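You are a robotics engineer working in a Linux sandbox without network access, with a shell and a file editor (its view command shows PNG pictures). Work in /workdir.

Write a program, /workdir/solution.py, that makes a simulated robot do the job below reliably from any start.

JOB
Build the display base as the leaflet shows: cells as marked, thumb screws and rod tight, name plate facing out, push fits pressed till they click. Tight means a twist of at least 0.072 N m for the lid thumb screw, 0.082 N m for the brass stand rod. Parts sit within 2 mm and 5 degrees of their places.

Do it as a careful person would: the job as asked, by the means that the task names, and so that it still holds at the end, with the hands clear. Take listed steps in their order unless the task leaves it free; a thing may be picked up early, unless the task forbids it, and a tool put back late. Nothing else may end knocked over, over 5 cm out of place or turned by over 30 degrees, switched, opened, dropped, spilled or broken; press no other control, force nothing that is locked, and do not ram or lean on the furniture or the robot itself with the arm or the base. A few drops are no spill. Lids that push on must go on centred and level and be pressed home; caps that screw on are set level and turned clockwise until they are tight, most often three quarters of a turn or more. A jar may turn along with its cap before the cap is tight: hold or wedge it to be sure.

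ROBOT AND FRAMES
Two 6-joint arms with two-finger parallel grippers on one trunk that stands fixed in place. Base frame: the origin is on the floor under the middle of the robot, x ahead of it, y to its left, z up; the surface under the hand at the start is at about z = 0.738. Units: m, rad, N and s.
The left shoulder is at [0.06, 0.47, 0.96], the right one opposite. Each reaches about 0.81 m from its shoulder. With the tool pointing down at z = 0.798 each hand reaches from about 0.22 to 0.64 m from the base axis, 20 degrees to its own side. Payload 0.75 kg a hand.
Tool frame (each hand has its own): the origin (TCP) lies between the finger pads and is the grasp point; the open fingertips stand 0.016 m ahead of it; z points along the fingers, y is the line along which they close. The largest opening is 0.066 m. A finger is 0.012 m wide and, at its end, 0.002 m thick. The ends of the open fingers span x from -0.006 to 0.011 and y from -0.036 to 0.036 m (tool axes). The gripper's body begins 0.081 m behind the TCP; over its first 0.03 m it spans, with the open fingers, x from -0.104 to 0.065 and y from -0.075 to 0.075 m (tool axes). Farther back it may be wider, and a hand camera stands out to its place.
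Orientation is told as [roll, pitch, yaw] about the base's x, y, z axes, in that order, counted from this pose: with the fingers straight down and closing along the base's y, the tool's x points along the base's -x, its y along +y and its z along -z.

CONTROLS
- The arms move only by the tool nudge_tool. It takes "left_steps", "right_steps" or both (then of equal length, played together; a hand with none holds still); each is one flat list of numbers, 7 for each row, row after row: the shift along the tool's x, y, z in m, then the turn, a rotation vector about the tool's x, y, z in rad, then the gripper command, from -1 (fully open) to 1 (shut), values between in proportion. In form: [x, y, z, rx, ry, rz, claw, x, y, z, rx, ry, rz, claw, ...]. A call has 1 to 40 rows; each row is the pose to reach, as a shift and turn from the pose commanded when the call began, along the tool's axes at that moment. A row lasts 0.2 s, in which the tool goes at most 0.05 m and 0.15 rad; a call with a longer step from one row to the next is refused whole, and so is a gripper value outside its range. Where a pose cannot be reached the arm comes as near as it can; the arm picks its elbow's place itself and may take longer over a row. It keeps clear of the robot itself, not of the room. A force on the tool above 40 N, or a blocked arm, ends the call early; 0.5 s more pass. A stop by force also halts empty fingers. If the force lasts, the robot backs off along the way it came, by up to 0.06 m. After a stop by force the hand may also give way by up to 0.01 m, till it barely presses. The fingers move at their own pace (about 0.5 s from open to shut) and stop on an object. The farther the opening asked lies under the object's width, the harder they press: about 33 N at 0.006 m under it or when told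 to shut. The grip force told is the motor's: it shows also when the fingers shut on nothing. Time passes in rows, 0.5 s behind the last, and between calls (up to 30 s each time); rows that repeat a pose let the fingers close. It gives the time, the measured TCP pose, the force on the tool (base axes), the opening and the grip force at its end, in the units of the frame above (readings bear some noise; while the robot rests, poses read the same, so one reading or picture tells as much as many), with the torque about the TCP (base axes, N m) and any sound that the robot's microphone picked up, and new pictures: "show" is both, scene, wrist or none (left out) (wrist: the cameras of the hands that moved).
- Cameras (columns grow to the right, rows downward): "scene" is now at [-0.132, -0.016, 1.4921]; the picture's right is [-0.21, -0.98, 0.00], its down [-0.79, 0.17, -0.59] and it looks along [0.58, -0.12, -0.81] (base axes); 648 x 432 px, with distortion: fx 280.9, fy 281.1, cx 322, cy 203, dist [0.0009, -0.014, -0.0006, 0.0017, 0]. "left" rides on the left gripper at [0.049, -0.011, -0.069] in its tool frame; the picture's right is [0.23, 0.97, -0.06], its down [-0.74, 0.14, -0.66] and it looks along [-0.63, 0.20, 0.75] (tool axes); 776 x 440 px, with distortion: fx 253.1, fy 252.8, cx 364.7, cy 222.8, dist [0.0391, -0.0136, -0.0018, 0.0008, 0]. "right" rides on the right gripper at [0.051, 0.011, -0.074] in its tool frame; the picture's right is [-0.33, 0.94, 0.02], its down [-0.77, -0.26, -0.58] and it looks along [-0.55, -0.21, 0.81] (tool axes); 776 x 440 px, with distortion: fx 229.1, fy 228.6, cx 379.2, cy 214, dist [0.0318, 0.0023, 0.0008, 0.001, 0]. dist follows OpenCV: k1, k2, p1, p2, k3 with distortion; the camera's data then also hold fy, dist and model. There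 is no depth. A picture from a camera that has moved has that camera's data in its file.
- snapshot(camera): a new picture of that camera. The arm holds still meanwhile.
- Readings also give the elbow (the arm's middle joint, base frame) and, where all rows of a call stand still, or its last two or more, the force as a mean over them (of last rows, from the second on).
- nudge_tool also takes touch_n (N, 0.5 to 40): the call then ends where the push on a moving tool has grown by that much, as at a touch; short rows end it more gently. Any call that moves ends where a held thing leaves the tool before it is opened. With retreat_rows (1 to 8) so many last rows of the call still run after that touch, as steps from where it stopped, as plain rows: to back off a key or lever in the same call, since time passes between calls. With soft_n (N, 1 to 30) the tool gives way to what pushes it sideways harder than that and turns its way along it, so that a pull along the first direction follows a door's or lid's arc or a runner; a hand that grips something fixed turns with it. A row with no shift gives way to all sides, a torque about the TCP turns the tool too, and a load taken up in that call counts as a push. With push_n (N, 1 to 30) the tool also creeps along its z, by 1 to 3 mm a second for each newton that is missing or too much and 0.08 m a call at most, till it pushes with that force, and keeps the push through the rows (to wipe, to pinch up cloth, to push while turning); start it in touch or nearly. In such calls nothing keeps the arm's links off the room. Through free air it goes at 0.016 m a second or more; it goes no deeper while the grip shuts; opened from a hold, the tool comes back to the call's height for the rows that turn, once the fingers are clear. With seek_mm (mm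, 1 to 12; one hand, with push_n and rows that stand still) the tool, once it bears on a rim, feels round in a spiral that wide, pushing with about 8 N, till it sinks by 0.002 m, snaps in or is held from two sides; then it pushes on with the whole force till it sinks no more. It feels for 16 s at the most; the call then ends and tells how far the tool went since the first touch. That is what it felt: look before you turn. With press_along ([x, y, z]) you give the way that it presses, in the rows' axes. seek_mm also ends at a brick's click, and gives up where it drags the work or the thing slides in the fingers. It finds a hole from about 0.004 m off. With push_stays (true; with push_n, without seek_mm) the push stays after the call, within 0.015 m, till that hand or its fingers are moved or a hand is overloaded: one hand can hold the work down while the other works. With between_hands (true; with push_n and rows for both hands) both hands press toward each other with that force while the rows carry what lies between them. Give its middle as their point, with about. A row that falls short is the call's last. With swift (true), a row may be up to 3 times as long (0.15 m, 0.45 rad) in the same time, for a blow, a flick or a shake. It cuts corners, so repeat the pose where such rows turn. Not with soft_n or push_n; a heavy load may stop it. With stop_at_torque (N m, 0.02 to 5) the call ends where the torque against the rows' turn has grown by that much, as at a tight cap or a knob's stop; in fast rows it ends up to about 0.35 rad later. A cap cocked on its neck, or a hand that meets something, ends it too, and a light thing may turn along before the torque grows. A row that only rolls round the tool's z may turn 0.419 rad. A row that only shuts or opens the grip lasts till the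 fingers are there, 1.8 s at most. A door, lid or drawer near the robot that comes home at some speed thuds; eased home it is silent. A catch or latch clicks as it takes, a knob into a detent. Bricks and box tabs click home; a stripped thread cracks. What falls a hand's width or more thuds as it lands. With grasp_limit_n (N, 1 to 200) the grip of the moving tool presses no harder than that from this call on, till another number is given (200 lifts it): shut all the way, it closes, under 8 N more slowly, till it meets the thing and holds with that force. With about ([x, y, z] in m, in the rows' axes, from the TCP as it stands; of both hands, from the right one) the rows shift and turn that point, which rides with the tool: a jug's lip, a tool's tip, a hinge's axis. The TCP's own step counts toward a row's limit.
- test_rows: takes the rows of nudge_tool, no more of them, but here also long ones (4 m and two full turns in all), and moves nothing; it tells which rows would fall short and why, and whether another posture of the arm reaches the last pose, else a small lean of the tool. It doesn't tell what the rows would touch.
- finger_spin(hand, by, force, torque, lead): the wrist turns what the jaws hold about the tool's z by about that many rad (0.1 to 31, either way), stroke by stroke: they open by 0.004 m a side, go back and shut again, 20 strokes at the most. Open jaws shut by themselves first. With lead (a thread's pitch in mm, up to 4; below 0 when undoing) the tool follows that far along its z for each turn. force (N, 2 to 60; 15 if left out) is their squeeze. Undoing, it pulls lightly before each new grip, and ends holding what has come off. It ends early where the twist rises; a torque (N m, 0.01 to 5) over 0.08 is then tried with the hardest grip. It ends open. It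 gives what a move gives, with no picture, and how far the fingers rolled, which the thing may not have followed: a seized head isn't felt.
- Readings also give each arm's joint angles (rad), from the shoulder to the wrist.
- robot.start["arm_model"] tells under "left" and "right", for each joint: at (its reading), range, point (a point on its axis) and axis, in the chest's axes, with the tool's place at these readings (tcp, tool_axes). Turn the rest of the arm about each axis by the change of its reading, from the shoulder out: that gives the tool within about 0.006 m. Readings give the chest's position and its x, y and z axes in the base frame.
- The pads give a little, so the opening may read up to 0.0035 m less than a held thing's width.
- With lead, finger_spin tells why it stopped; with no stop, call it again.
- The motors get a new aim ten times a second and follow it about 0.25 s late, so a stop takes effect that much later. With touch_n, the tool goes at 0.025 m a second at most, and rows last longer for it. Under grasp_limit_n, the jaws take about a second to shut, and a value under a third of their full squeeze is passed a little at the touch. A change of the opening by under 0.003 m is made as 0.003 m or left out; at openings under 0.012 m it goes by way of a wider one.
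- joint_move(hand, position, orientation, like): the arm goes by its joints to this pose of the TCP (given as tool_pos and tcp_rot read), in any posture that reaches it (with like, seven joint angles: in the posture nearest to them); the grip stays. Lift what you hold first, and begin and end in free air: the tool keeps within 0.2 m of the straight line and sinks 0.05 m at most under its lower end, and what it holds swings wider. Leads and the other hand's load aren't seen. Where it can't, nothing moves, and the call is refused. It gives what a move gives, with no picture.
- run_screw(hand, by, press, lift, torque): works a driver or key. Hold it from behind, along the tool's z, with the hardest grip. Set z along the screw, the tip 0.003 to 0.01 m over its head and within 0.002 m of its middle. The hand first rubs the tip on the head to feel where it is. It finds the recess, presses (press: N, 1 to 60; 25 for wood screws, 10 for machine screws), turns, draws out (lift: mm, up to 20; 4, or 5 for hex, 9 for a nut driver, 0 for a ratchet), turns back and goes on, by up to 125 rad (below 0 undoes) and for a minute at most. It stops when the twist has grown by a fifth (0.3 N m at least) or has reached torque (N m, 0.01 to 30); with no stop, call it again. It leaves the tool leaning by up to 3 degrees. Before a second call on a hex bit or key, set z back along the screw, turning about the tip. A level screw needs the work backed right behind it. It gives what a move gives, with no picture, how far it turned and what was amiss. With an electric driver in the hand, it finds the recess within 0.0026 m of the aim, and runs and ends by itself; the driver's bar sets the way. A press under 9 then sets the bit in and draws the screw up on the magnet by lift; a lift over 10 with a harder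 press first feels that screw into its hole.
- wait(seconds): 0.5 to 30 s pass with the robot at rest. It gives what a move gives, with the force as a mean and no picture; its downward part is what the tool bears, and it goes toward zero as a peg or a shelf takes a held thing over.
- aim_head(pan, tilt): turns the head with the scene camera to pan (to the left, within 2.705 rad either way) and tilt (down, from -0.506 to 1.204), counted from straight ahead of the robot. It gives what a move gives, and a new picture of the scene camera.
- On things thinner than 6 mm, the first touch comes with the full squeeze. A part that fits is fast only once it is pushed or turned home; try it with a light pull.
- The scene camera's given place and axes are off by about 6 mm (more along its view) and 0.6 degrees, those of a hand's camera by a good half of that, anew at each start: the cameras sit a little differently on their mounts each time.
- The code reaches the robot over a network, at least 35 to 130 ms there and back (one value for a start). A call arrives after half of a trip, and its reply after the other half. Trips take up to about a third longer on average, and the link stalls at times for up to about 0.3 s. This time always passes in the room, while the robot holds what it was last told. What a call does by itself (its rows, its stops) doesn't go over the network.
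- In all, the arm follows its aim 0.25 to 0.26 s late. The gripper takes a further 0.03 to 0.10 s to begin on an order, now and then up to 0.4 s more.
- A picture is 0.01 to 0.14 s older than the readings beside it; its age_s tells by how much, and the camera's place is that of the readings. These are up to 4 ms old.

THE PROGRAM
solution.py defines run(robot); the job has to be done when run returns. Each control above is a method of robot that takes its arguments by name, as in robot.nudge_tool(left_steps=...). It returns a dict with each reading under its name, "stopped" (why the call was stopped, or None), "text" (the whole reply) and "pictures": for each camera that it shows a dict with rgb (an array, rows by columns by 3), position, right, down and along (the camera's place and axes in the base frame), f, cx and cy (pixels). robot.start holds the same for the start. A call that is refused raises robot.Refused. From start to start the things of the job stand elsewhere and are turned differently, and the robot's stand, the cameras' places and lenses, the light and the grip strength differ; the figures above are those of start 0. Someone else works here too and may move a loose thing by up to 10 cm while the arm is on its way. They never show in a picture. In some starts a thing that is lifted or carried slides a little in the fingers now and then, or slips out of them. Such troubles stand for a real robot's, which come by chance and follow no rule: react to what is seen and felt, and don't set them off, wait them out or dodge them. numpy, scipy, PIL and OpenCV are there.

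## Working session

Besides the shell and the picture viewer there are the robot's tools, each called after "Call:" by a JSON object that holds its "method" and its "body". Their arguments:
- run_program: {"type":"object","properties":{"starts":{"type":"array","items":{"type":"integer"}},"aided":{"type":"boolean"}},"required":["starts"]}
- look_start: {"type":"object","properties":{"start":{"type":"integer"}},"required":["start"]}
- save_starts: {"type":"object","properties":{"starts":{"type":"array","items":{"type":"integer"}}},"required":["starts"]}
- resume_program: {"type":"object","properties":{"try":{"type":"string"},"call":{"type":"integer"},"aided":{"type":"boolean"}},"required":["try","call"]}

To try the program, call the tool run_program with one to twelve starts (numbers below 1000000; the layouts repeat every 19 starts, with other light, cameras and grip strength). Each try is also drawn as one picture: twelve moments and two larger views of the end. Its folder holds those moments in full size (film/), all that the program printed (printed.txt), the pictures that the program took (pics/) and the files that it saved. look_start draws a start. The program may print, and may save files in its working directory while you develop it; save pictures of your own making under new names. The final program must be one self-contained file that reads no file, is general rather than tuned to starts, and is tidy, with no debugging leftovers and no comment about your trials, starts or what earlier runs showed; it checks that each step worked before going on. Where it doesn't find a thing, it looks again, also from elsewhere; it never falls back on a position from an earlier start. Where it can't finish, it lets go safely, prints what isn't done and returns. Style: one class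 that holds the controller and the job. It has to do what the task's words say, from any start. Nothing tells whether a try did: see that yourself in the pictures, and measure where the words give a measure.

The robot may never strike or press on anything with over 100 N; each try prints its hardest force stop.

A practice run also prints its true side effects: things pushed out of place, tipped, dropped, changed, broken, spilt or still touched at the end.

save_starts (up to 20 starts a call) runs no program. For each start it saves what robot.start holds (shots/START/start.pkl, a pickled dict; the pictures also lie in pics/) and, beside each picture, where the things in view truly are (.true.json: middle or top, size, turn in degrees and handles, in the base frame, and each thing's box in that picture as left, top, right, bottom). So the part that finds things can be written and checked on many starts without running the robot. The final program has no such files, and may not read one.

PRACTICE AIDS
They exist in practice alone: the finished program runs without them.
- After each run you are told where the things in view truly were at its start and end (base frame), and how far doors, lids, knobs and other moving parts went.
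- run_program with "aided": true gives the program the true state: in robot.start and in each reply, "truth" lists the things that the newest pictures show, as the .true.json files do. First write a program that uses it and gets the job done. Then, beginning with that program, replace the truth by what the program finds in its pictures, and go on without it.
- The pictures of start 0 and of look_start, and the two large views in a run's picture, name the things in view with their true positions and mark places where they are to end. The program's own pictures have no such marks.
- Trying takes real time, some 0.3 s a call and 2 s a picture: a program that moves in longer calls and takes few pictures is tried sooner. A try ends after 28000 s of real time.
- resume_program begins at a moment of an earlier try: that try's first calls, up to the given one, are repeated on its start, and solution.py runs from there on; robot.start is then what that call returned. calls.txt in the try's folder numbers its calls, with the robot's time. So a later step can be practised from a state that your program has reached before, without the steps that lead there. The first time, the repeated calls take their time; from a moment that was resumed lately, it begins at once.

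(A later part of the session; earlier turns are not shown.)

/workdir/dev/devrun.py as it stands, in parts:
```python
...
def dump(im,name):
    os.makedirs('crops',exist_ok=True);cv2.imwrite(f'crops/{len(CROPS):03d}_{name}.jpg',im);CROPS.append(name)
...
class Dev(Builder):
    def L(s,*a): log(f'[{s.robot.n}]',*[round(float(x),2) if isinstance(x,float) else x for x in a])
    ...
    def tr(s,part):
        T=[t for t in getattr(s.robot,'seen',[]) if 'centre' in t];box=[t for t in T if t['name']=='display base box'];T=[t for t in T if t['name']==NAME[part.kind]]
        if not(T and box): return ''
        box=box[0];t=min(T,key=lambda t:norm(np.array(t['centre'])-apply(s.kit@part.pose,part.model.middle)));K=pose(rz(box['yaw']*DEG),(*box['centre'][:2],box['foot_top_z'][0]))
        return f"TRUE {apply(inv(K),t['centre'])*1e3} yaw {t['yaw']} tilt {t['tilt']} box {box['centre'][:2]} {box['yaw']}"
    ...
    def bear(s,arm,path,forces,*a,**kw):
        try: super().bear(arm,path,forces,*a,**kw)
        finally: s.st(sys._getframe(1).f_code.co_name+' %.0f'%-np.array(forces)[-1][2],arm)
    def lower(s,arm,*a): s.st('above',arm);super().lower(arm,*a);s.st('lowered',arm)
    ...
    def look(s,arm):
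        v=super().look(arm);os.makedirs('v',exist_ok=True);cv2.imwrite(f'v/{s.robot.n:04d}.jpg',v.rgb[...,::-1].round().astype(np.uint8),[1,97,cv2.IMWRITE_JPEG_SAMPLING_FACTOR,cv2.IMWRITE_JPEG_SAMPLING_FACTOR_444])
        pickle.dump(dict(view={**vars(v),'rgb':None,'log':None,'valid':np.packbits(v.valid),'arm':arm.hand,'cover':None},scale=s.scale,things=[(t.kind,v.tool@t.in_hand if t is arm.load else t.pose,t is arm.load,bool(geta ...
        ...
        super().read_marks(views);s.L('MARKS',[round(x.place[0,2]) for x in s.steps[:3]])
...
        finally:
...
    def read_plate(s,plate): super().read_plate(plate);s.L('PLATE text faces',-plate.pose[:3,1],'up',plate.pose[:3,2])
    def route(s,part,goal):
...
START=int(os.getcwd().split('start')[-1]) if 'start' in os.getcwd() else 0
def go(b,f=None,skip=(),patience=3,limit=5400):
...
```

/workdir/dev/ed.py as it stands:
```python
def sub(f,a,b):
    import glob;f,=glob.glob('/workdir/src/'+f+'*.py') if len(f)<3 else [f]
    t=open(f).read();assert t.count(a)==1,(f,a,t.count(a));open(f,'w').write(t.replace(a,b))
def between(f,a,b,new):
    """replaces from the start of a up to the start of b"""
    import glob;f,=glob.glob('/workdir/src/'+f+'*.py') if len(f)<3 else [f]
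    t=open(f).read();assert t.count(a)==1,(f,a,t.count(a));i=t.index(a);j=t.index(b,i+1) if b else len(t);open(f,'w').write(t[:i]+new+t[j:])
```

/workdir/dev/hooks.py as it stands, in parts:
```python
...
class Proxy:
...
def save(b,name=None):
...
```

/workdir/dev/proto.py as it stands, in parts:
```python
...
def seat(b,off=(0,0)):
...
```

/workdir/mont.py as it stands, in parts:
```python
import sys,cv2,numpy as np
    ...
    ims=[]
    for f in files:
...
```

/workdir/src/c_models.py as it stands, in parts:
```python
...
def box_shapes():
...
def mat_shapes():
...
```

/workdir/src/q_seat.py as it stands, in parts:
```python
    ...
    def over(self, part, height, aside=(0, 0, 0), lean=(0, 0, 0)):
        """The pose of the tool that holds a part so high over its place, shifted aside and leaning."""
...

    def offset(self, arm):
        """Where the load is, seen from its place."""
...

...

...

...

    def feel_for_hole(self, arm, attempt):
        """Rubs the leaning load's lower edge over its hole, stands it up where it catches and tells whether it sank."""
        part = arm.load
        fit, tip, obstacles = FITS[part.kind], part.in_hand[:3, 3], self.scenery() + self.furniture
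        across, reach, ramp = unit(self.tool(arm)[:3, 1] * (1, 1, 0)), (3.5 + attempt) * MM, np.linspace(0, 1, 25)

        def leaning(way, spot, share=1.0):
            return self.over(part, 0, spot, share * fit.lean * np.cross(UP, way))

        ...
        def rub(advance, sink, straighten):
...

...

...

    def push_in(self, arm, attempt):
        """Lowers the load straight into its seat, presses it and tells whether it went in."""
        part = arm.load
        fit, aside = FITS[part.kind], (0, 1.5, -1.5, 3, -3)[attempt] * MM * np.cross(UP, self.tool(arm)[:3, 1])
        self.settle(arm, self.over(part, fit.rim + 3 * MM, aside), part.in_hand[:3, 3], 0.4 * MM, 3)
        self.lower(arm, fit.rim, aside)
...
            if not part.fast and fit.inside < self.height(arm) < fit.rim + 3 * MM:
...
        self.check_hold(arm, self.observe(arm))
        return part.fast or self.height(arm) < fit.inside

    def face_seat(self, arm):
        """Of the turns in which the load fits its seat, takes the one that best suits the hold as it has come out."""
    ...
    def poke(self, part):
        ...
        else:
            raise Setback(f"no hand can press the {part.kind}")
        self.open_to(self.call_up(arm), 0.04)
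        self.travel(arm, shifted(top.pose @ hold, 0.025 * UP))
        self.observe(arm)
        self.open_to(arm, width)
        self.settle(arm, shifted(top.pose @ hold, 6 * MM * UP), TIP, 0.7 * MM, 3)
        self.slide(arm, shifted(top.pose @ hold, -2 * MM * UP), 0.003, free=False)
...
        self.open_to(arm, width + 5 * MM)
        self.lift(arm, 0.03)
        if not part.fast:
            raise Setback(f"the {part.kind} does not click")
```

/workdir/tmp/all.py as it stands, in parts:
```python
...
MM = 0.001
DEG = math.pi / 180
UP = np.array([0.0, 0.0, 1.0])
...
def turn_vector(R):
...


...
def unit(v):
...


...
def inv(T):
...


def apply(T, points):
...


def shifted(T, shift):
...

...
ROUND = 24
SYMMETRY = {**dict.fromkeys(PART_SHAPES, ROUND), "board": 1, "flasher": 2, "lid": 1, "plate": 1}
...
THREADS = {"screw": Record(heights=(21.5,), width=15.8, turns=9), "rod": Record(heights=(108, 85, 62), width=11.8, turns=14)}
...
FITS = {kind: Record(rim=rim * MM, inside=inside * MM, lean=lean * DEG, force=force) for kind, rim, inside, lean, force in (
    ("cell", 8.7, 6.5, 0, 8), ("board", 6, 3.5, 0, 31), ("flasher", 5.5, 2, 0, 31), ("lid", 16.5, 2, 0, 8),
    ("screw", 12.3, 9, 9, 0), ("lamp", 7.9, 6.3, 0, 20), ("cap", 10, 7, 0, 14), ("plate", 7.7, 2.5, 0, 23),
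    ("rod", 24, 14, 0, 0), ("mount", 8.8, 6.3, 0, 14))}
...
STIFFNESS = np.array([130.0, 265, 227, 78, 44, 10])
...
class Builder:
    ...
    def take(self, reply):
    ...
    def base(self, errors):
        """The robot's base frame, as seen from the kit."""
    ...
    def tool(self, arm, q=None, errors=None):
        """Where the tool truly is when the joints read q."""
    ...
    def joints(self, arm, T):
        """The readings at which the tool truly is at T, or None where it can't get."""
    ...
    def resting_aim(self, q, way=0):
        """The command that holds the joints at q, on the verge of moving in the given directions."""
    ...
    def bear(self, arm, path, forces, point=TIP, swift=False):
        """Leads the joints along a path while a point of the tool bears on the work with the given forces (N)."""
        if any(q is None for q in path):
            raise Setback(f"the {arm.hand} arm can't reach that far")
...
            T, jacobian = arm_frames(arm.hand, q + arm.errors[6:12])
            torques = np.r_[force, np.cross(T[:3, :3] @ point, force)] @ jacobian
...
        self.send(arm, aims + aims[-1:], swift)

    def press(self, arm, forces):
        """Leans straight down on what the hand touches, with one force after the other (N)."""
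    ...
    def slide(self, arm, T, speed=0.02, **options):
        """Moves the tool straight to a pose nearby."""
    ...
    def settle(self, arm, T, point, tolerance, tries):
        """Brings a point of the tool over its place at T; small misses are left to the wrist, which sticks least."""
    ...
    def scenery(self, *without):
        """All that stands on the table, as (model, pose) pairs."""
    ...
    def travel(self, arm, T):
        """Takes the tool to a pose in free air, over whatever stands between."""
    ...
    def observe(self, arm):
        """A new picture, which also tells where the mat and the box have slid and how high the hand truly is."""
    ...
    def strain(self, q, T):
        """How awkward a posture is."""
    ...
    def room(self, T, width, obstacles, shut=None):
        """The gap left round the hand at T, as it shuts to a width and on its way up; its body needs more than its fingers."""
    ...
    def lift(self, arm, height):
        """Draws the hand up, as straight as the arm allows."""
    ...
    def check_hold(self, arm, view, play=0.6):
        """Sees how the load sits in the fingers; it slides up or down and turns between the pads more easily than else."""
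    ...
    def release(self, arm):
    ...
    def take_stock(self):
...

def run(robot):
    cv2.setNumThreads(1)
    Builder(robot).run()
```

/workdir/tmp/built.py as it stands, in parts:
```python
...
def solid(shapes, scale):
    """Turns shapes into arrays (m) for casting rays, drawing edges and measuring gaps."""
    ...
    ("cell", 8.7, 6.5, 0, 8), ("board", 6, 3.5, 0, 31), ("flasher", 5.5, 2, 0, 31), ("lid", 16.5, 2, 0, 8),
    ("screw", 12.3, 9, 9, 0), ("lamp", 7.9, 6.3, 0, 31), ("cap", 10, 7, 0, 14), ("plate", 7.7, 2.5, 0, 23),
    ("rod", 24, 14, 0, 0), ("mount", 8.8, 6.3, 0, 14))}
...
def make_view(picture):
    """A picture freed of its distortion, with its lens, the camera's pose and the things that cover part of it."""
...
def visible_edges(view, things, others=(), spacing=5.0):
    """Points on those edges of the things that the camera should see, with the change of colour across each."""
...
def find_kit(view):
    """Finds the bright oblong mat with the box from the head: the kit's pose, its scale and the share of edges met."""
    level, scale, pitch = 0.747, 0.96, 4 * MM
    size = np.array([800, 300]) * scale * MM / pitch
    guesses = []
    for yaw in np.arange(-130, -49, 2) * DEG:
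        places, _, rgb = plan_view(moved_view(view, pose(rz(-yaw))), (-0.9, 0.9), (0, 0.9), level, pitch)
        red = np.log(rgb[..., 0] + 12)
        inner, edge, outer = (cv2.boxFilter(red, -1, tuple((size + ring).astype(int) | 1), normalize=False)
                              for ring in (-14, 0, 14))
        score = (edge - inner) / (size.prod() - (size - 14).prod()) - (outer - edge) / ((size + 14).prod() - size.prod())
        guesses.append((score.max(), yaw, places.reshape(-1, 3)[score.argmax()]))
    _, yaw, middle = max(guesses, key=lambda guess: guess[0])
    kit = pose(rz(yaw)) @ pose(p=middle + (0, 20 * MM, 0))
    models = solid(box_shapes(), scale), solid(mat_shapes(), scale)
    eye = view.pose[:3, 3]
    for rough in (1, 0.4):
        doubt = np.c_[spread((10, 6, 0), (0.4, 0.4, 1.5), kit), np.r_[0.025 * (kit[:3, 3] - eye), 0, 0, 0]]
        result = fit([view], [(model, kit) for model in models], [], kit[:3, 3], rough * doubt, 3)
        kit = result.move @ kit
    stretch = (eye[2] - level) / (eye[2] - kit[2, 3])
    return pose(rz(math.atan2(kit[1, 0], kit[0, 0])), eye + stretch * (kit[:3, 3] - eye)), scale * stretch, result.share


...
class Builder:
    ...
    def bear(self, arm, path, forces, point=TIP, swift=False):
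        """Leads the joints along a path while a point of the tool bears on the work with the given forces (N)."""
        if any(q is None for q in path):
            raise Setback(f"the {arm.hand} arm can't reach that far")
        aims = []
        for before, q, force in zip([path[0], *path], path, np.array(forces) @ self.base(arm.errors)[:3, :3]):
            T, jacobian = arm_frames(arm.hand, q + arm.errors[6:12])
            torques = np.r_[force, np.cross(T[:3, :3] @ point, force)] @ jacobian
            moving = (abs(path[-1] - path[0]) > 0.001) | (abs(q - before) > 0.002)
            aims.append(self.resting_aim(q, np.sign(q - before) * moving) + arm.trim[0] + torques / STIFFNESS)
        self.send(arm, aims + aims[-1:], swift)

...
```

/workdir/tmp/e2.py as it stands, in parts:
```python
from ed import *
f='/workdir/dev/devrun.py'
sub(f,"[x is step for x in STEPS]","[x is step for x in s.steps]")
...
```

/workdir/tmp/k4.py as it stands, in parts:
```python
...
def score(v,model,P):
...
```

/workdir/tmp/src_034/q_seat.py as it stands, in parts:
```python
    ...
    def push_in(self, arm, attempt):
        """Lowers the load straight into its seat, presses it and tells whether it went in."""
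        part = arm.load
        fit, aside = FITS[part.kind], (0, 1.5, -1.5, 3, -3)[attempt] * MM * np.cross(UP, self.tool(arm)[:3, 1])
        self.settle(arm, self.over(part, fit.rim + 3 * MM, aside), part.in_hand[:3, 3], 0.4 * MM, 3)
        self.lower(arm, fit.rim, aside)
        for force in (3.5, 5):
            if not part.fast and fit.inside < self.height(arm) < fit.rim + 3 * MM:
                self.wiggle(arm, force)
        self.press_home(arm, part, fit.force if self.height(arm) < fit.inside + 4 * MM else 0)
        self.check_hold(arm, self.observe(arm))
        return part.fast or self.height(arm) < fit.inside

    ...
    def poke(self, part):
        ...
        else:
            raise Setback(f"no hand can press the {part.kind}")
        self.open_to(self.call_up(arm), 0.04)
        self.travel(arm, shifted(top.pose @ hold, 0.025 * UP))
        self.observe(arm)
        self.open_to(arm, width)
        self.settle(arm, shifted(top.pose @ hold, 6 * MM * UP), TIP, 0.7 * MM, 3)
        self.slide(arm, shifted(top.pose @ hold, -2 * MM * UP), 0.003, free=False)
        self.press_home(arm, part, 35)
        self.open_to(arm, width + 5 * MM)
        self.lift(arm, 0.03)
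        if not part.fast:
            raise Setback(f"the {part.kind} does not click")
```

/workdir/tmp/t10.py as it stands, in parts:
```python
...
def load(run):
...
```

View /workdir/tmp/a.png

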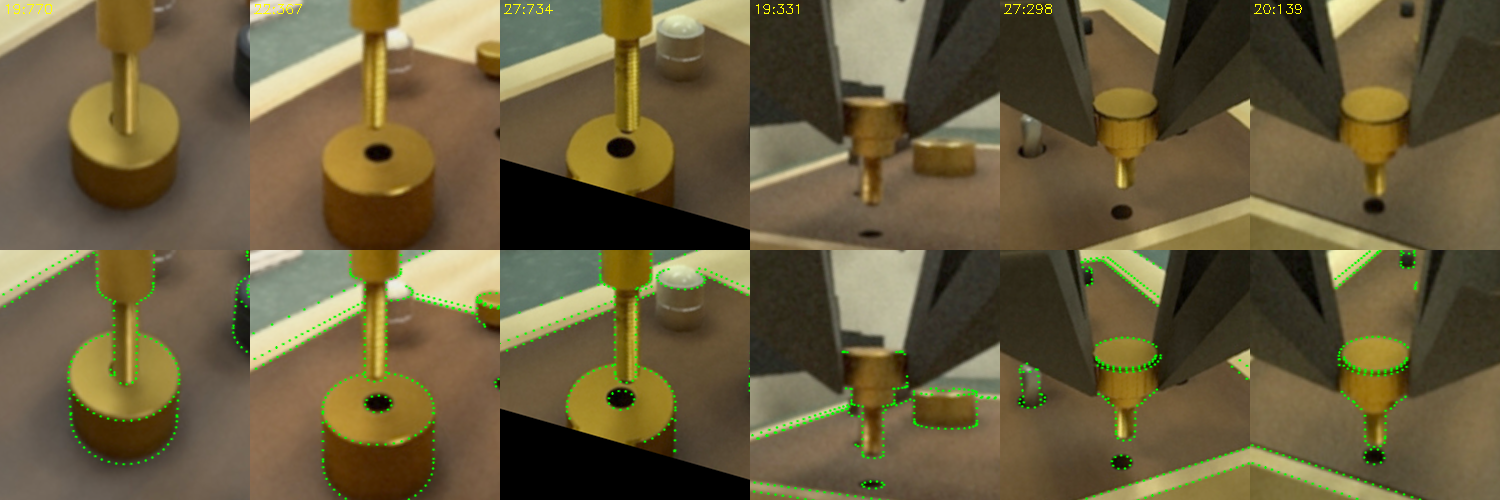

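```bash
cd /workdir; export OMP_NUM_THREADS=1 OPENBLAS_NUM_THREADS=1; rm -rf tmp/src_034; cp -r src tmp/src_034; cat dev/ed.py; cat > tmp/ed1.py <<'EOF'
from ed import *
sub('m','''            moving = (abs(path[-1] - path[0]) > 0.001) | (abs(q - before) > 0.002)
            aims.append(self.resting_aim(q, np.sign(q - before) * moving) + arm.trim[0] + torques / STIFFNESS)''',
'''            aims.append(self.resting_aim(q, way) + arm.trim[0] + torques / STIFFNESS)''')
sub('m','''        aims = []
        for before, q, force in zip([path[0], *path], path, np.array(forces) @ self.base(arm.errors)[:3, :3]):''',
'''        aims, ways = [], np.sign(np.diff(path, axis=0, prepend=path[:1])) * (np.ptp(path, axis=0) > 0.001)
        for way, q, force in zip(ways, path, np.array(forces) @ self.base(arm.errors)[:3, :3]):''')
between('q','    def wiggle(','    def feel_for_hole(','''    def rub(self, arm, poses, push):
        """Drags the load over what it rests on, through some poses of the tool and under a push (N)."""
        tip = arm.load.in_hand[:3, 3]
        drags = unit(np.diff([apply(T, tip) * (1, 1, 0) for T in poses + poses[-1:]], axis=0))
        self.bear(arm, [self.joints(arm, T) for T in poses], push * (0.25 * drags - UP), tip)

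    def wiggle(self, arm, radius, push):
        """Rubs the load round its place in a spiral, out and in again, so that it drops into its seat."""
        part, height, count = arm.load, self.height(arm), np.arange(38)
        sizes = radius * np.interp(count, (0, 28, 37), (0, 1, 0))
        asides = sizes[:, None] * np.c_[np.cos(0.7 * count), np.sin(0.7 * count), 0 * count]
        angles = 5 * sizes * np.sin(0.45 * count) * (SYMMETRY[part.kind] < ROUND)
        self.rub(arm, [self.over(part, height, aside, angle * UP) for aside, angle in zip(asides, angles)], push)

''')
between('q','    def press_home(','    def push_in(','''    def press_home(self, arm, part, T, most):
        """Presses harder and harder, up to a force (N), till a part clicks; as it gives, the tool follows straight down to T."""
        force, left = 3, (self.tool(arm) - T)[2, 3]
        while not part.fast and force < most and left > 0:
            path = [self.joints(arm, shifted(T, (left - ahead * MM) * UP)) for ahead in (0, 0.7, 1.5)]
            self.bear(arm, path, -np.outer(force + np.array([0, 1.5, 3]), UP))
            before, left = left, (self.tool(arm) - T)[2, 3]
            force += 3 if left > before - MM else 1
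        self.press(arm, [force / 2, 2, 1])

''')
sub('q','''        for force in (3.5, 5):
            if not part.fast and fit.inside < self.height(arm) < fit.rim + 3 * MM:
                self.wiggle(arm, force)
        self.press_home(arm, part, fit.force if self.height(arm) < fit.inside + 4 * MM else 0)''',
'''        for radius in (2 * MM, 3.5 * MM):
            if not part.fast and fit.inside < self.height(arm) < fit.rim + 3 * MM:
                self.wiggle(arm, radius, 4)
        self.press_home(arm, part, self.over(part, -3 * MM), fit.force if self.height(arm) < fit.inside + 4 * MM else 0)''')
sub('q','self.press_home(arm, part, 35)','self.press_home(arm, part, shifted(top.pose @ hold, -10 * MM * UP), 32)')
sub('c','("lamp", 7.9, 6.3, 0, 31)','("lamp", 7.9, 6.3, 0, 20)')
EOF
PYTHONPATH=dev python tmp/ed1.py
python - <<'EOF'
t=open('/workdir/dev/devrun.py').read()
a=t.index('    def lettering(');b=t.index('    def read_plate(')
t=t[:a]+"""    def lettering(s,*a):
        r=super().lettering(*a);s.L('LETTERS',a[-1],'%.3f %.3f'%tuple(r));return r
    def send(s,arm,*a,**k):
        try: super().send(arm,*a,**k)
        finally:
            with open('sends.pkl','ab') as f: pickle.dump(dict(n=s.robot.n,hand=arm.hand,q=arm.q,aim=arm.aim,wrench=arm.wrench,astray=arm.astray,by=[sys._getframe(i).f_code.co_name for i in (1,3)]),f)
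"""+t[b:]
open('/workdir/dev/devrun.py','w').write(t)
EOF
cat > solution.py <<'EOF'
import sys; sys.path.insert(0,'/workdir/dev')
from devrun import *
VAR=[(0,0,0),(8,0,0),(8,0,1.5),(8,2,0),(8,3,1.5),(8,1,1.5)]
class D(Dev):
    def press_home(s,arm,part,*a):
        s.look(arm);s.L('BEFORE',s.tr(part));super().press_home(arm,part,*a);s.look(arm);s.L('AFTER',s.tr(part))
    def feel(s,arm,lean,w,amp,push=2):
        part=arm.load;tip=part.in_hand[:3,3];rim={'screw':12.5,'rod':24.6}[part.kind]*s.scale*MM;ramp=np.linspace(0,1,17);obstacles=s.scenery()
        y=unit(s.tool(arm)[:3,1]*(1,1,0));x=np.cross(UP,y);out=[]
        leaning=lambda way,spot,share=1.:s.over(part,0,spot,share*lean*DEG*np.cross(UP,way))
        def awk(way):
            T=leaning(way,(rim-4*MM)*UP);q=s.joints(arm,T)
            return math.inf if q is None else s.strain(q,T)-s.room(T,arm.width,obstacles)/MM
        ways=[*sorted((x,-x),key=awk),*sorted((y,-y),key=awk)]
        if awk(ways[w])>awk(ways[w&2])+1.5: w&=2
        way=ways[w];across=np.cross(UP,way);A=np.array([way,across,UP])
        def rec(n): out.append(n+str((A@s.offset(arm)-rim*UP)*1e3))
        start=-2.5*MM*way*bool(lean)
        s.settle(arm,leaning(way,start+(rim+2.5*MM)*UP),tip,.4*MM,3);rec('hov')
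        s.slide(arm,leaning(way,start+(rim-1.5*MM)*UP),.002,free=False);rec('tch')
        sunk=lambda:s.height(arm)<rim-2.5*MM
        if lean:
            for a,b,st in ((-2.5,1,0),(1,.5,1)):
                h=s.height(arm)
                if sunk(): a=b=0
                s.rub(arm,[leaning(way,h*UP+(a+k*(b-a))*MM*way+amp*MM*math.sin(4*math.pi*k)*across,1-k*st) for k in ramp],push);rec('str' if st else 'drg')
        for r in (2,3):
            if not sunk(): s.wiggle(arm,r*MM,push);rec('sp%d'%r)
        if s.height(arm)<rim-1.5*MM: s.lower(arm,s.height(arm),np.zeros(3));rec('low')
        P=part.in_hand;s.check_hold(arm,s.observe(arm));rec('see');piv=turn_vector(part.in_hand@inv(P))[1]/DEG
        s.L('TRIAL',part.kind,lean,w,amp,'OK' if s.height(arm)<rim-4*MM else 'NO',*out,'piv %.1f'%piv,'pitch %.0f'%(math.asin(s.tool(arm)[2,0])/DEG),s.tr(part).split(' box')[0])
    def insert(s,arm):
        part=arm.load
        if part.kind not in THREADS: return super().insert(arm)
        fit=FITS[part.kind];s.face_seat(arm);s.travel(arm,s.over(part,fit.rim+.03));s.check_hold(arm,s.observe(arm));s.settle(arm,s.over(part,fit.rim+6*MM),part.in_hand[:3,3],2*MM,2)
        for k in range(16):
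            s.check_hold(arm,s.observe(arm));s.feel(arm,*VAR[(k+START)%6])
            if k>=11 and s.height(arm)<fit.rim-5*MM: break
            s.lift(arm,max(fit.rim-s.height(arm),0)+7*MM)
        part.step=part.plan.step;s.release(arm);part.fast=True
def run(robot):
    go(D(Proxy(robot)),skip=('cell','board','flasher','cap','mount'),patience=2,limit=3000) if False else None
    b=D(Proxy(robot));take=b.take_stock
    def t(): take();del b.steps[6+START%2]
    b.take_stock=t
    import hooks,devrun
    devrun.save=lambda b,name=None:(vars(b).pop('take_stock',0),hooks.save(b,name))
    go(b,skip=('cell','board','flasher','cap','mount'),patience=2,limit=3000)
EOF
python - <<'EOF'
import re
t=open('/workdir/solution.py').read()
t=t[:t.index('def run(robot):')]+"""    def take_stock(s): super().take_stock();del s.steps[6+START%2]
def run(robot): go(D(Proxy(robot)),skip=('cell','board','flasher','cap','mount'),patience=2,limit=3000)
"""
open('/workdir/solution.py','w').write(t)
EOF
cat src/*.py > tmp/all.py; python -m pyflakes tmp/all.py; sed -n '/def press_home/,/def face_seat/p' src/q_seat.py | head -40; ls runs/034_start33/pics
```

```text
def sub(f,a,b):
    import glob;f,=glob.glob('/workdir/src/'+f+'*.py') if len(f)<3 else [f]
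    t=open(f).read();assert t.count(a)==1,(f,a,t.count(a));open(f,'w').write(t.replace(a,b))
def between(f,a,b,new):
    """replaces from the start of a up to the start of b"""
    import glob;f,=glob.glob('/workdir/src/'+f+'*.py') if len(f)<3 else [f]
    t=open(f).read();assert t.count(a)==1,(f,a,t.count(a));i=t.index(a);j=t.index(b,i+1) if b else len(t);open(f,'w').write(t[:i]+new+t[j:])
    def press_home(self, arm, part, T, most):
        """Presses harder and harder, up to a force (N), till a part clicks; as it gives, the tool follows straight down to T."""
        force, left = 3, (self.tool(arm) - T)[2, 3]
        while not part.fast and force < most and left > 0:
            path = [self.joints(arm, shifted(T, (left - ahead * MM) * UP)) for ahead in (0, 0.7, 1.5)]
            self.bear(arm, path, -np.outer(force + np.array([0, 1.5, 3]), UP))
            before, left = left, (self.tool(arm) - T)[2, 3]
            force += 3 if left > before - MM else 1
        self.press(arm, [force / 2, 2, 1])

    def push_in(self, arm, attempt):
        """Lowers the load straight into its seat, presses it and tells whether it went in."""
        part = arm.load
        fit, aside = FITS[part.kind], (0, 1.5, -1.5, 3, -3)[attempt] * MM * np.cross(UP, self.tool(arm)[:3, 1])
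        self.settle(arm, self.over(part, fit.rim + 3 * MM, aside), part.in_hand[:3, 3], 0.4 * MM, 3)
        self.lower(arm, fit.rim, aside)
        for radius in (2 * MM, 3.5 * MM):
            if not part.fast and fit.inside < self.height(arm) < fit.rim + 3 * MM:
                self.wiggle(arm, radius, 4)
        self.press_home(arm, part, self.over(part, -3 * MM), fit.force if self.height(arm) < fit.inside + 4 * MM else 0)
        self.check_hold(arm, self.observe(arm))
        return part.fast or self.height(arm) < fit.inside

    def face_seat(self, arm):
000_left.json
000_left.png
000_right.json
000_right.png
000_scene.json
000_scene.png
003_scene.json
003_scene.png
004_scene.json
004_scene.png
005_scene.json
005_scene.png
python3.13: No module named pyflakes
```

```bash
cd /workdir; export OMP_NUM_THREADS=1 OPENBLAS_NUM_THREADS=1; cat > tmp/v1.py <<'EOF'
import sys;sys.path.insert(0,'/workdir/dev')
from off import *
import json
def pic(p):
    d=json.load(open(p+'.json'));d['rgb']=cv2.imread(p+'.png')[...,::-1];d.setdefault('f',d.get('fx'));return d
ims=[]
for n in (3,4,5):
    v=make_view(pic(f'runs/034_start33/pics/00{n}_scene'));kit,sc,sh=find_kit(v);print(kit[:3,3],math.atan2(kit[1,0],kit[0,0])/DEG,sc,sh)
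    im=cv2.resize(v.rgb[...,::-1].astype(np.uint8),None,fx=1.2,fy=1.2)
    for p in visible_edges(v,[(solid(box_shapes(),sc),kit),(solid(mat_shapes(),sc),kit)]).pixel*1.2: cv2.circle(im,tuple(int(x) for x in p),1,(0,0,255),-1)
    ims.append(im)
cv2.imwrite('tmp/a.png',np.hstack(ims[:2]))
EOF
python tmp/v1.py; cat runs/034_start33/pics/003_scene.json | tr -d ' \n' | cut -c1-400
```

```text
[-0.01 -0.9   0.75] -90.402703278748 0.966346263922407 0.24168770757457775
[-0.03  0.75  0.75] -84.56203651640028 0.9468272886297592 0.12159873634539557
[-0.01 -0.91  0.75] -90.11956463924143 0.995195307895451 0.17027212084220858
{"position":[-0.1283,-0.0077,1.4953],"right":[-0.0984,-0.9951,0.0],"down":[-0.7809,0.0772,-0.6199],"along":[0.6168,-0.061,-0.7847],"f":304.8,"cx":304.6,"cy":213.0,"fy":306.0,"dist":[-0.0323,0.0248,-0.0014,-0.0007,0],"model":"radial","age_s":0.073}
```

View /workdir/tmp/a.png

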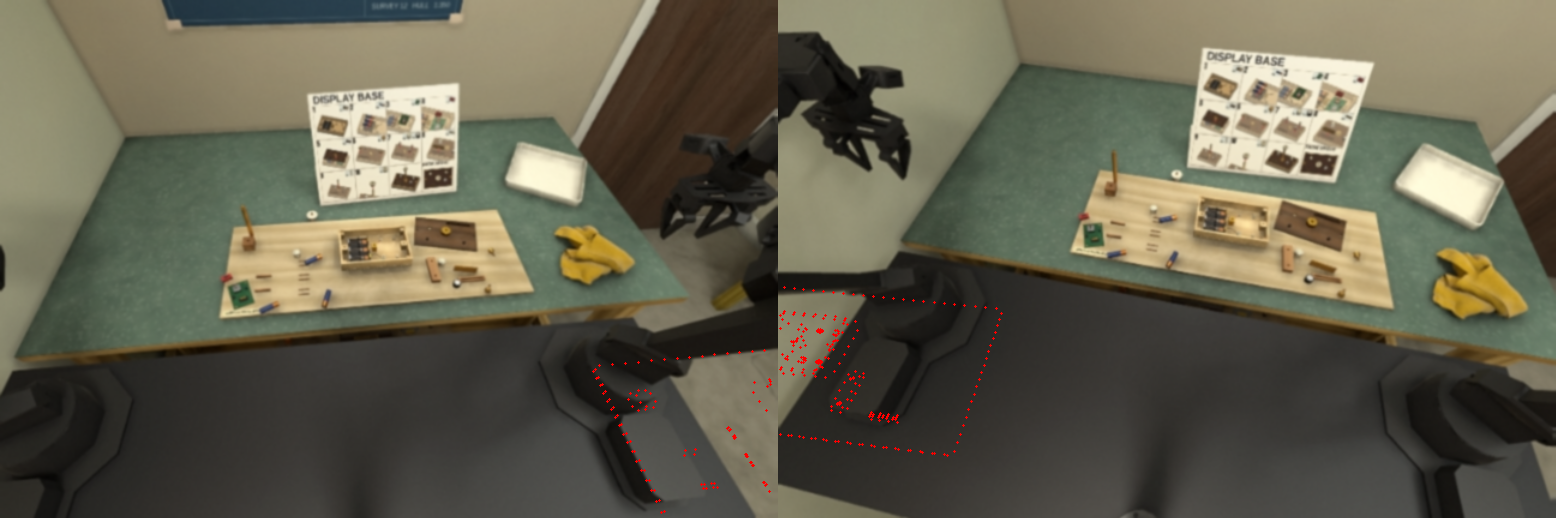

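```bash
cd /workdir; export OMP_NUM_THREADS=1 OPENBLAS_NUM_THREADS=1; cat > tmp/ed1.py <<'EOF'
from ed import *
sub('e','''(-0.9, 0.9), (0, 0.9), level, pitch)
        red = np.log(rgb[..., 0] + 12)''','''(-0.9, 0.9), (0, 0.9), level, pitch)
        red = rgb[..., 0]''')
sub('e','''        guesses.append((score.max(), yaw,''','''        score *= (abs(places[..., 0]) < 0.45) & (abs(places[..., 1] - 0.5) < 0.22)
        guesses.append((score.max(), yaw,''')
EOF
PYTHONPATH=dev python tmp/ed1.py; cat > tmp/v1.py <<'EOF'
import sys;sys.path.insert(0,'/workdir/dev')
from off import *
import json
def pic(p):
    d=json.load(open(p+'.json'));d['rgb']=cv2.imread(p+'.png')[...,::-1];d.setdefault('f',d.get('fx'));return d
done=set()
for f in sorted(glob.glob('runs/*/pics/003_scene.png'))[::-1]+sorted(glob.glob('shots/*/pics/000_scene.png')):
    st=f.split('/')[1].split('start')[-1]+f[0]
    if st in done: continue
    done.add(st);v=make_view(pic(f[:-4]));kit,sc,sh=find_kit(v);print(st,kit[:2,3],'%.0f %.3f %.2f'%(math.atan2(kit[1,0],kit[0,0])/DEG,sc,sh),end=' | ')
EOF
python tmp/v1.py
```

```text
34r [ 0.52 -0.02] -95 0.931 0.83 | 33r [ 0.47 -0.09] -90 0.937 0.84 | 30r [ 0.44 -0.09] -95 0.929 0.79 | 29r [ 0.47 -0.13] -87 0.944 0.74 | 27r [ 0.45 -0.17] -89 0.935 0.89 | 22r [ 0.45 -0.18] -89 0.954 0.85 | 20r [ 0.49 -0.12] -87 0.984 0.89 | 19r [ 0.49 -0.1 ] -87 0.975 0.77 | 9r [ 0.4  -0.03] -88 0.925 0.88 | 7r [ 0.49 -0.07] -88 0.970 0.86 | 6r [ 0.47 -0.19] -90 0.928 0.85 | 5r [ 0.49 -0.05] -85 0.976 0.89 | 4r [ 0.44 -0.17] -93 0.961 0.74 | 3r [ 0.46 -0.17] -89 0.945 0.88 | 2r [ 0.43 -0.05] -89 0.939 0.77 | 10r [ 0.48 -0.14] -88 0.944 0.83 | 0r [ 0.49 -0.09] -87 0.980 0.86 | 18r [ 0.48 -0.08] -83 0.948 0.79 | 17r [ 0.47 -0.12] -85 0.982 0.80 | 16r [ 0.49 -0.09] -89 0.992 0.88 | 14r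 [ 0.47 -0.09] -89 0.935 0.75 | 12r [ 0.47 -0.08] -93 0.965 0.80 | 11r [ 0.44 -0.08] -96 0.941 0.77 | 8r [ 0.44 -0.18] -89 0.945 0.81 | 1r [ 0.48 -0.11] -86 0.977 0.72 | 13r [ 0.47 -0.02] -87 0.993 0.74 | 0s [ 0.49 -0.09] -87 0.980 0.83 | 1s [ 0.48 -0.11] -86 0.977 0.73 | 10s [ 0.48 -0.14] -88 0.944 0.81 | 11s [ 0.44 -0.08] -96 0.941 0.74 | 12s [ 0.47 -0.08] -93 0.966 0.77 | 13s [ 0.47 -0.02] -87 0.995 0.76 | 14s [ 0.47 -0.09] -89 0.934 0.74 | 15s [ 0.53 -0.02] -94 0.928 0.76 | 16s [ 0.49 -0.09] -89 0.992 0.86 | 17s [ 0.47 -0.12] -85 0.982 0.81 | 18s [ 0.48 -0.08] -83 0.948 0.85 | 19s [ 0.49 -0.1 ] -86 0.976 0.74 | 2s [ 0.43 -0.05] -89 0.940 0.76 | 3s [ 0.46 -0.17] -89 0.945 0.87 | 4s [ 0.44 -0.17] -93 0.961 0.74 | 5s [ 0.49 -0.05] -85 0.977 0.88 | 6s [ 0.47 -0.19] -90 0.925 0.86 | 7s [ 0.49 -0.07] -89 0.970 0.82 | 8s [ 0.44 -0.17] -89 0.947 0.72 | 9s [ 0.4  -0.03] -88 0.925 0.89 | 
```

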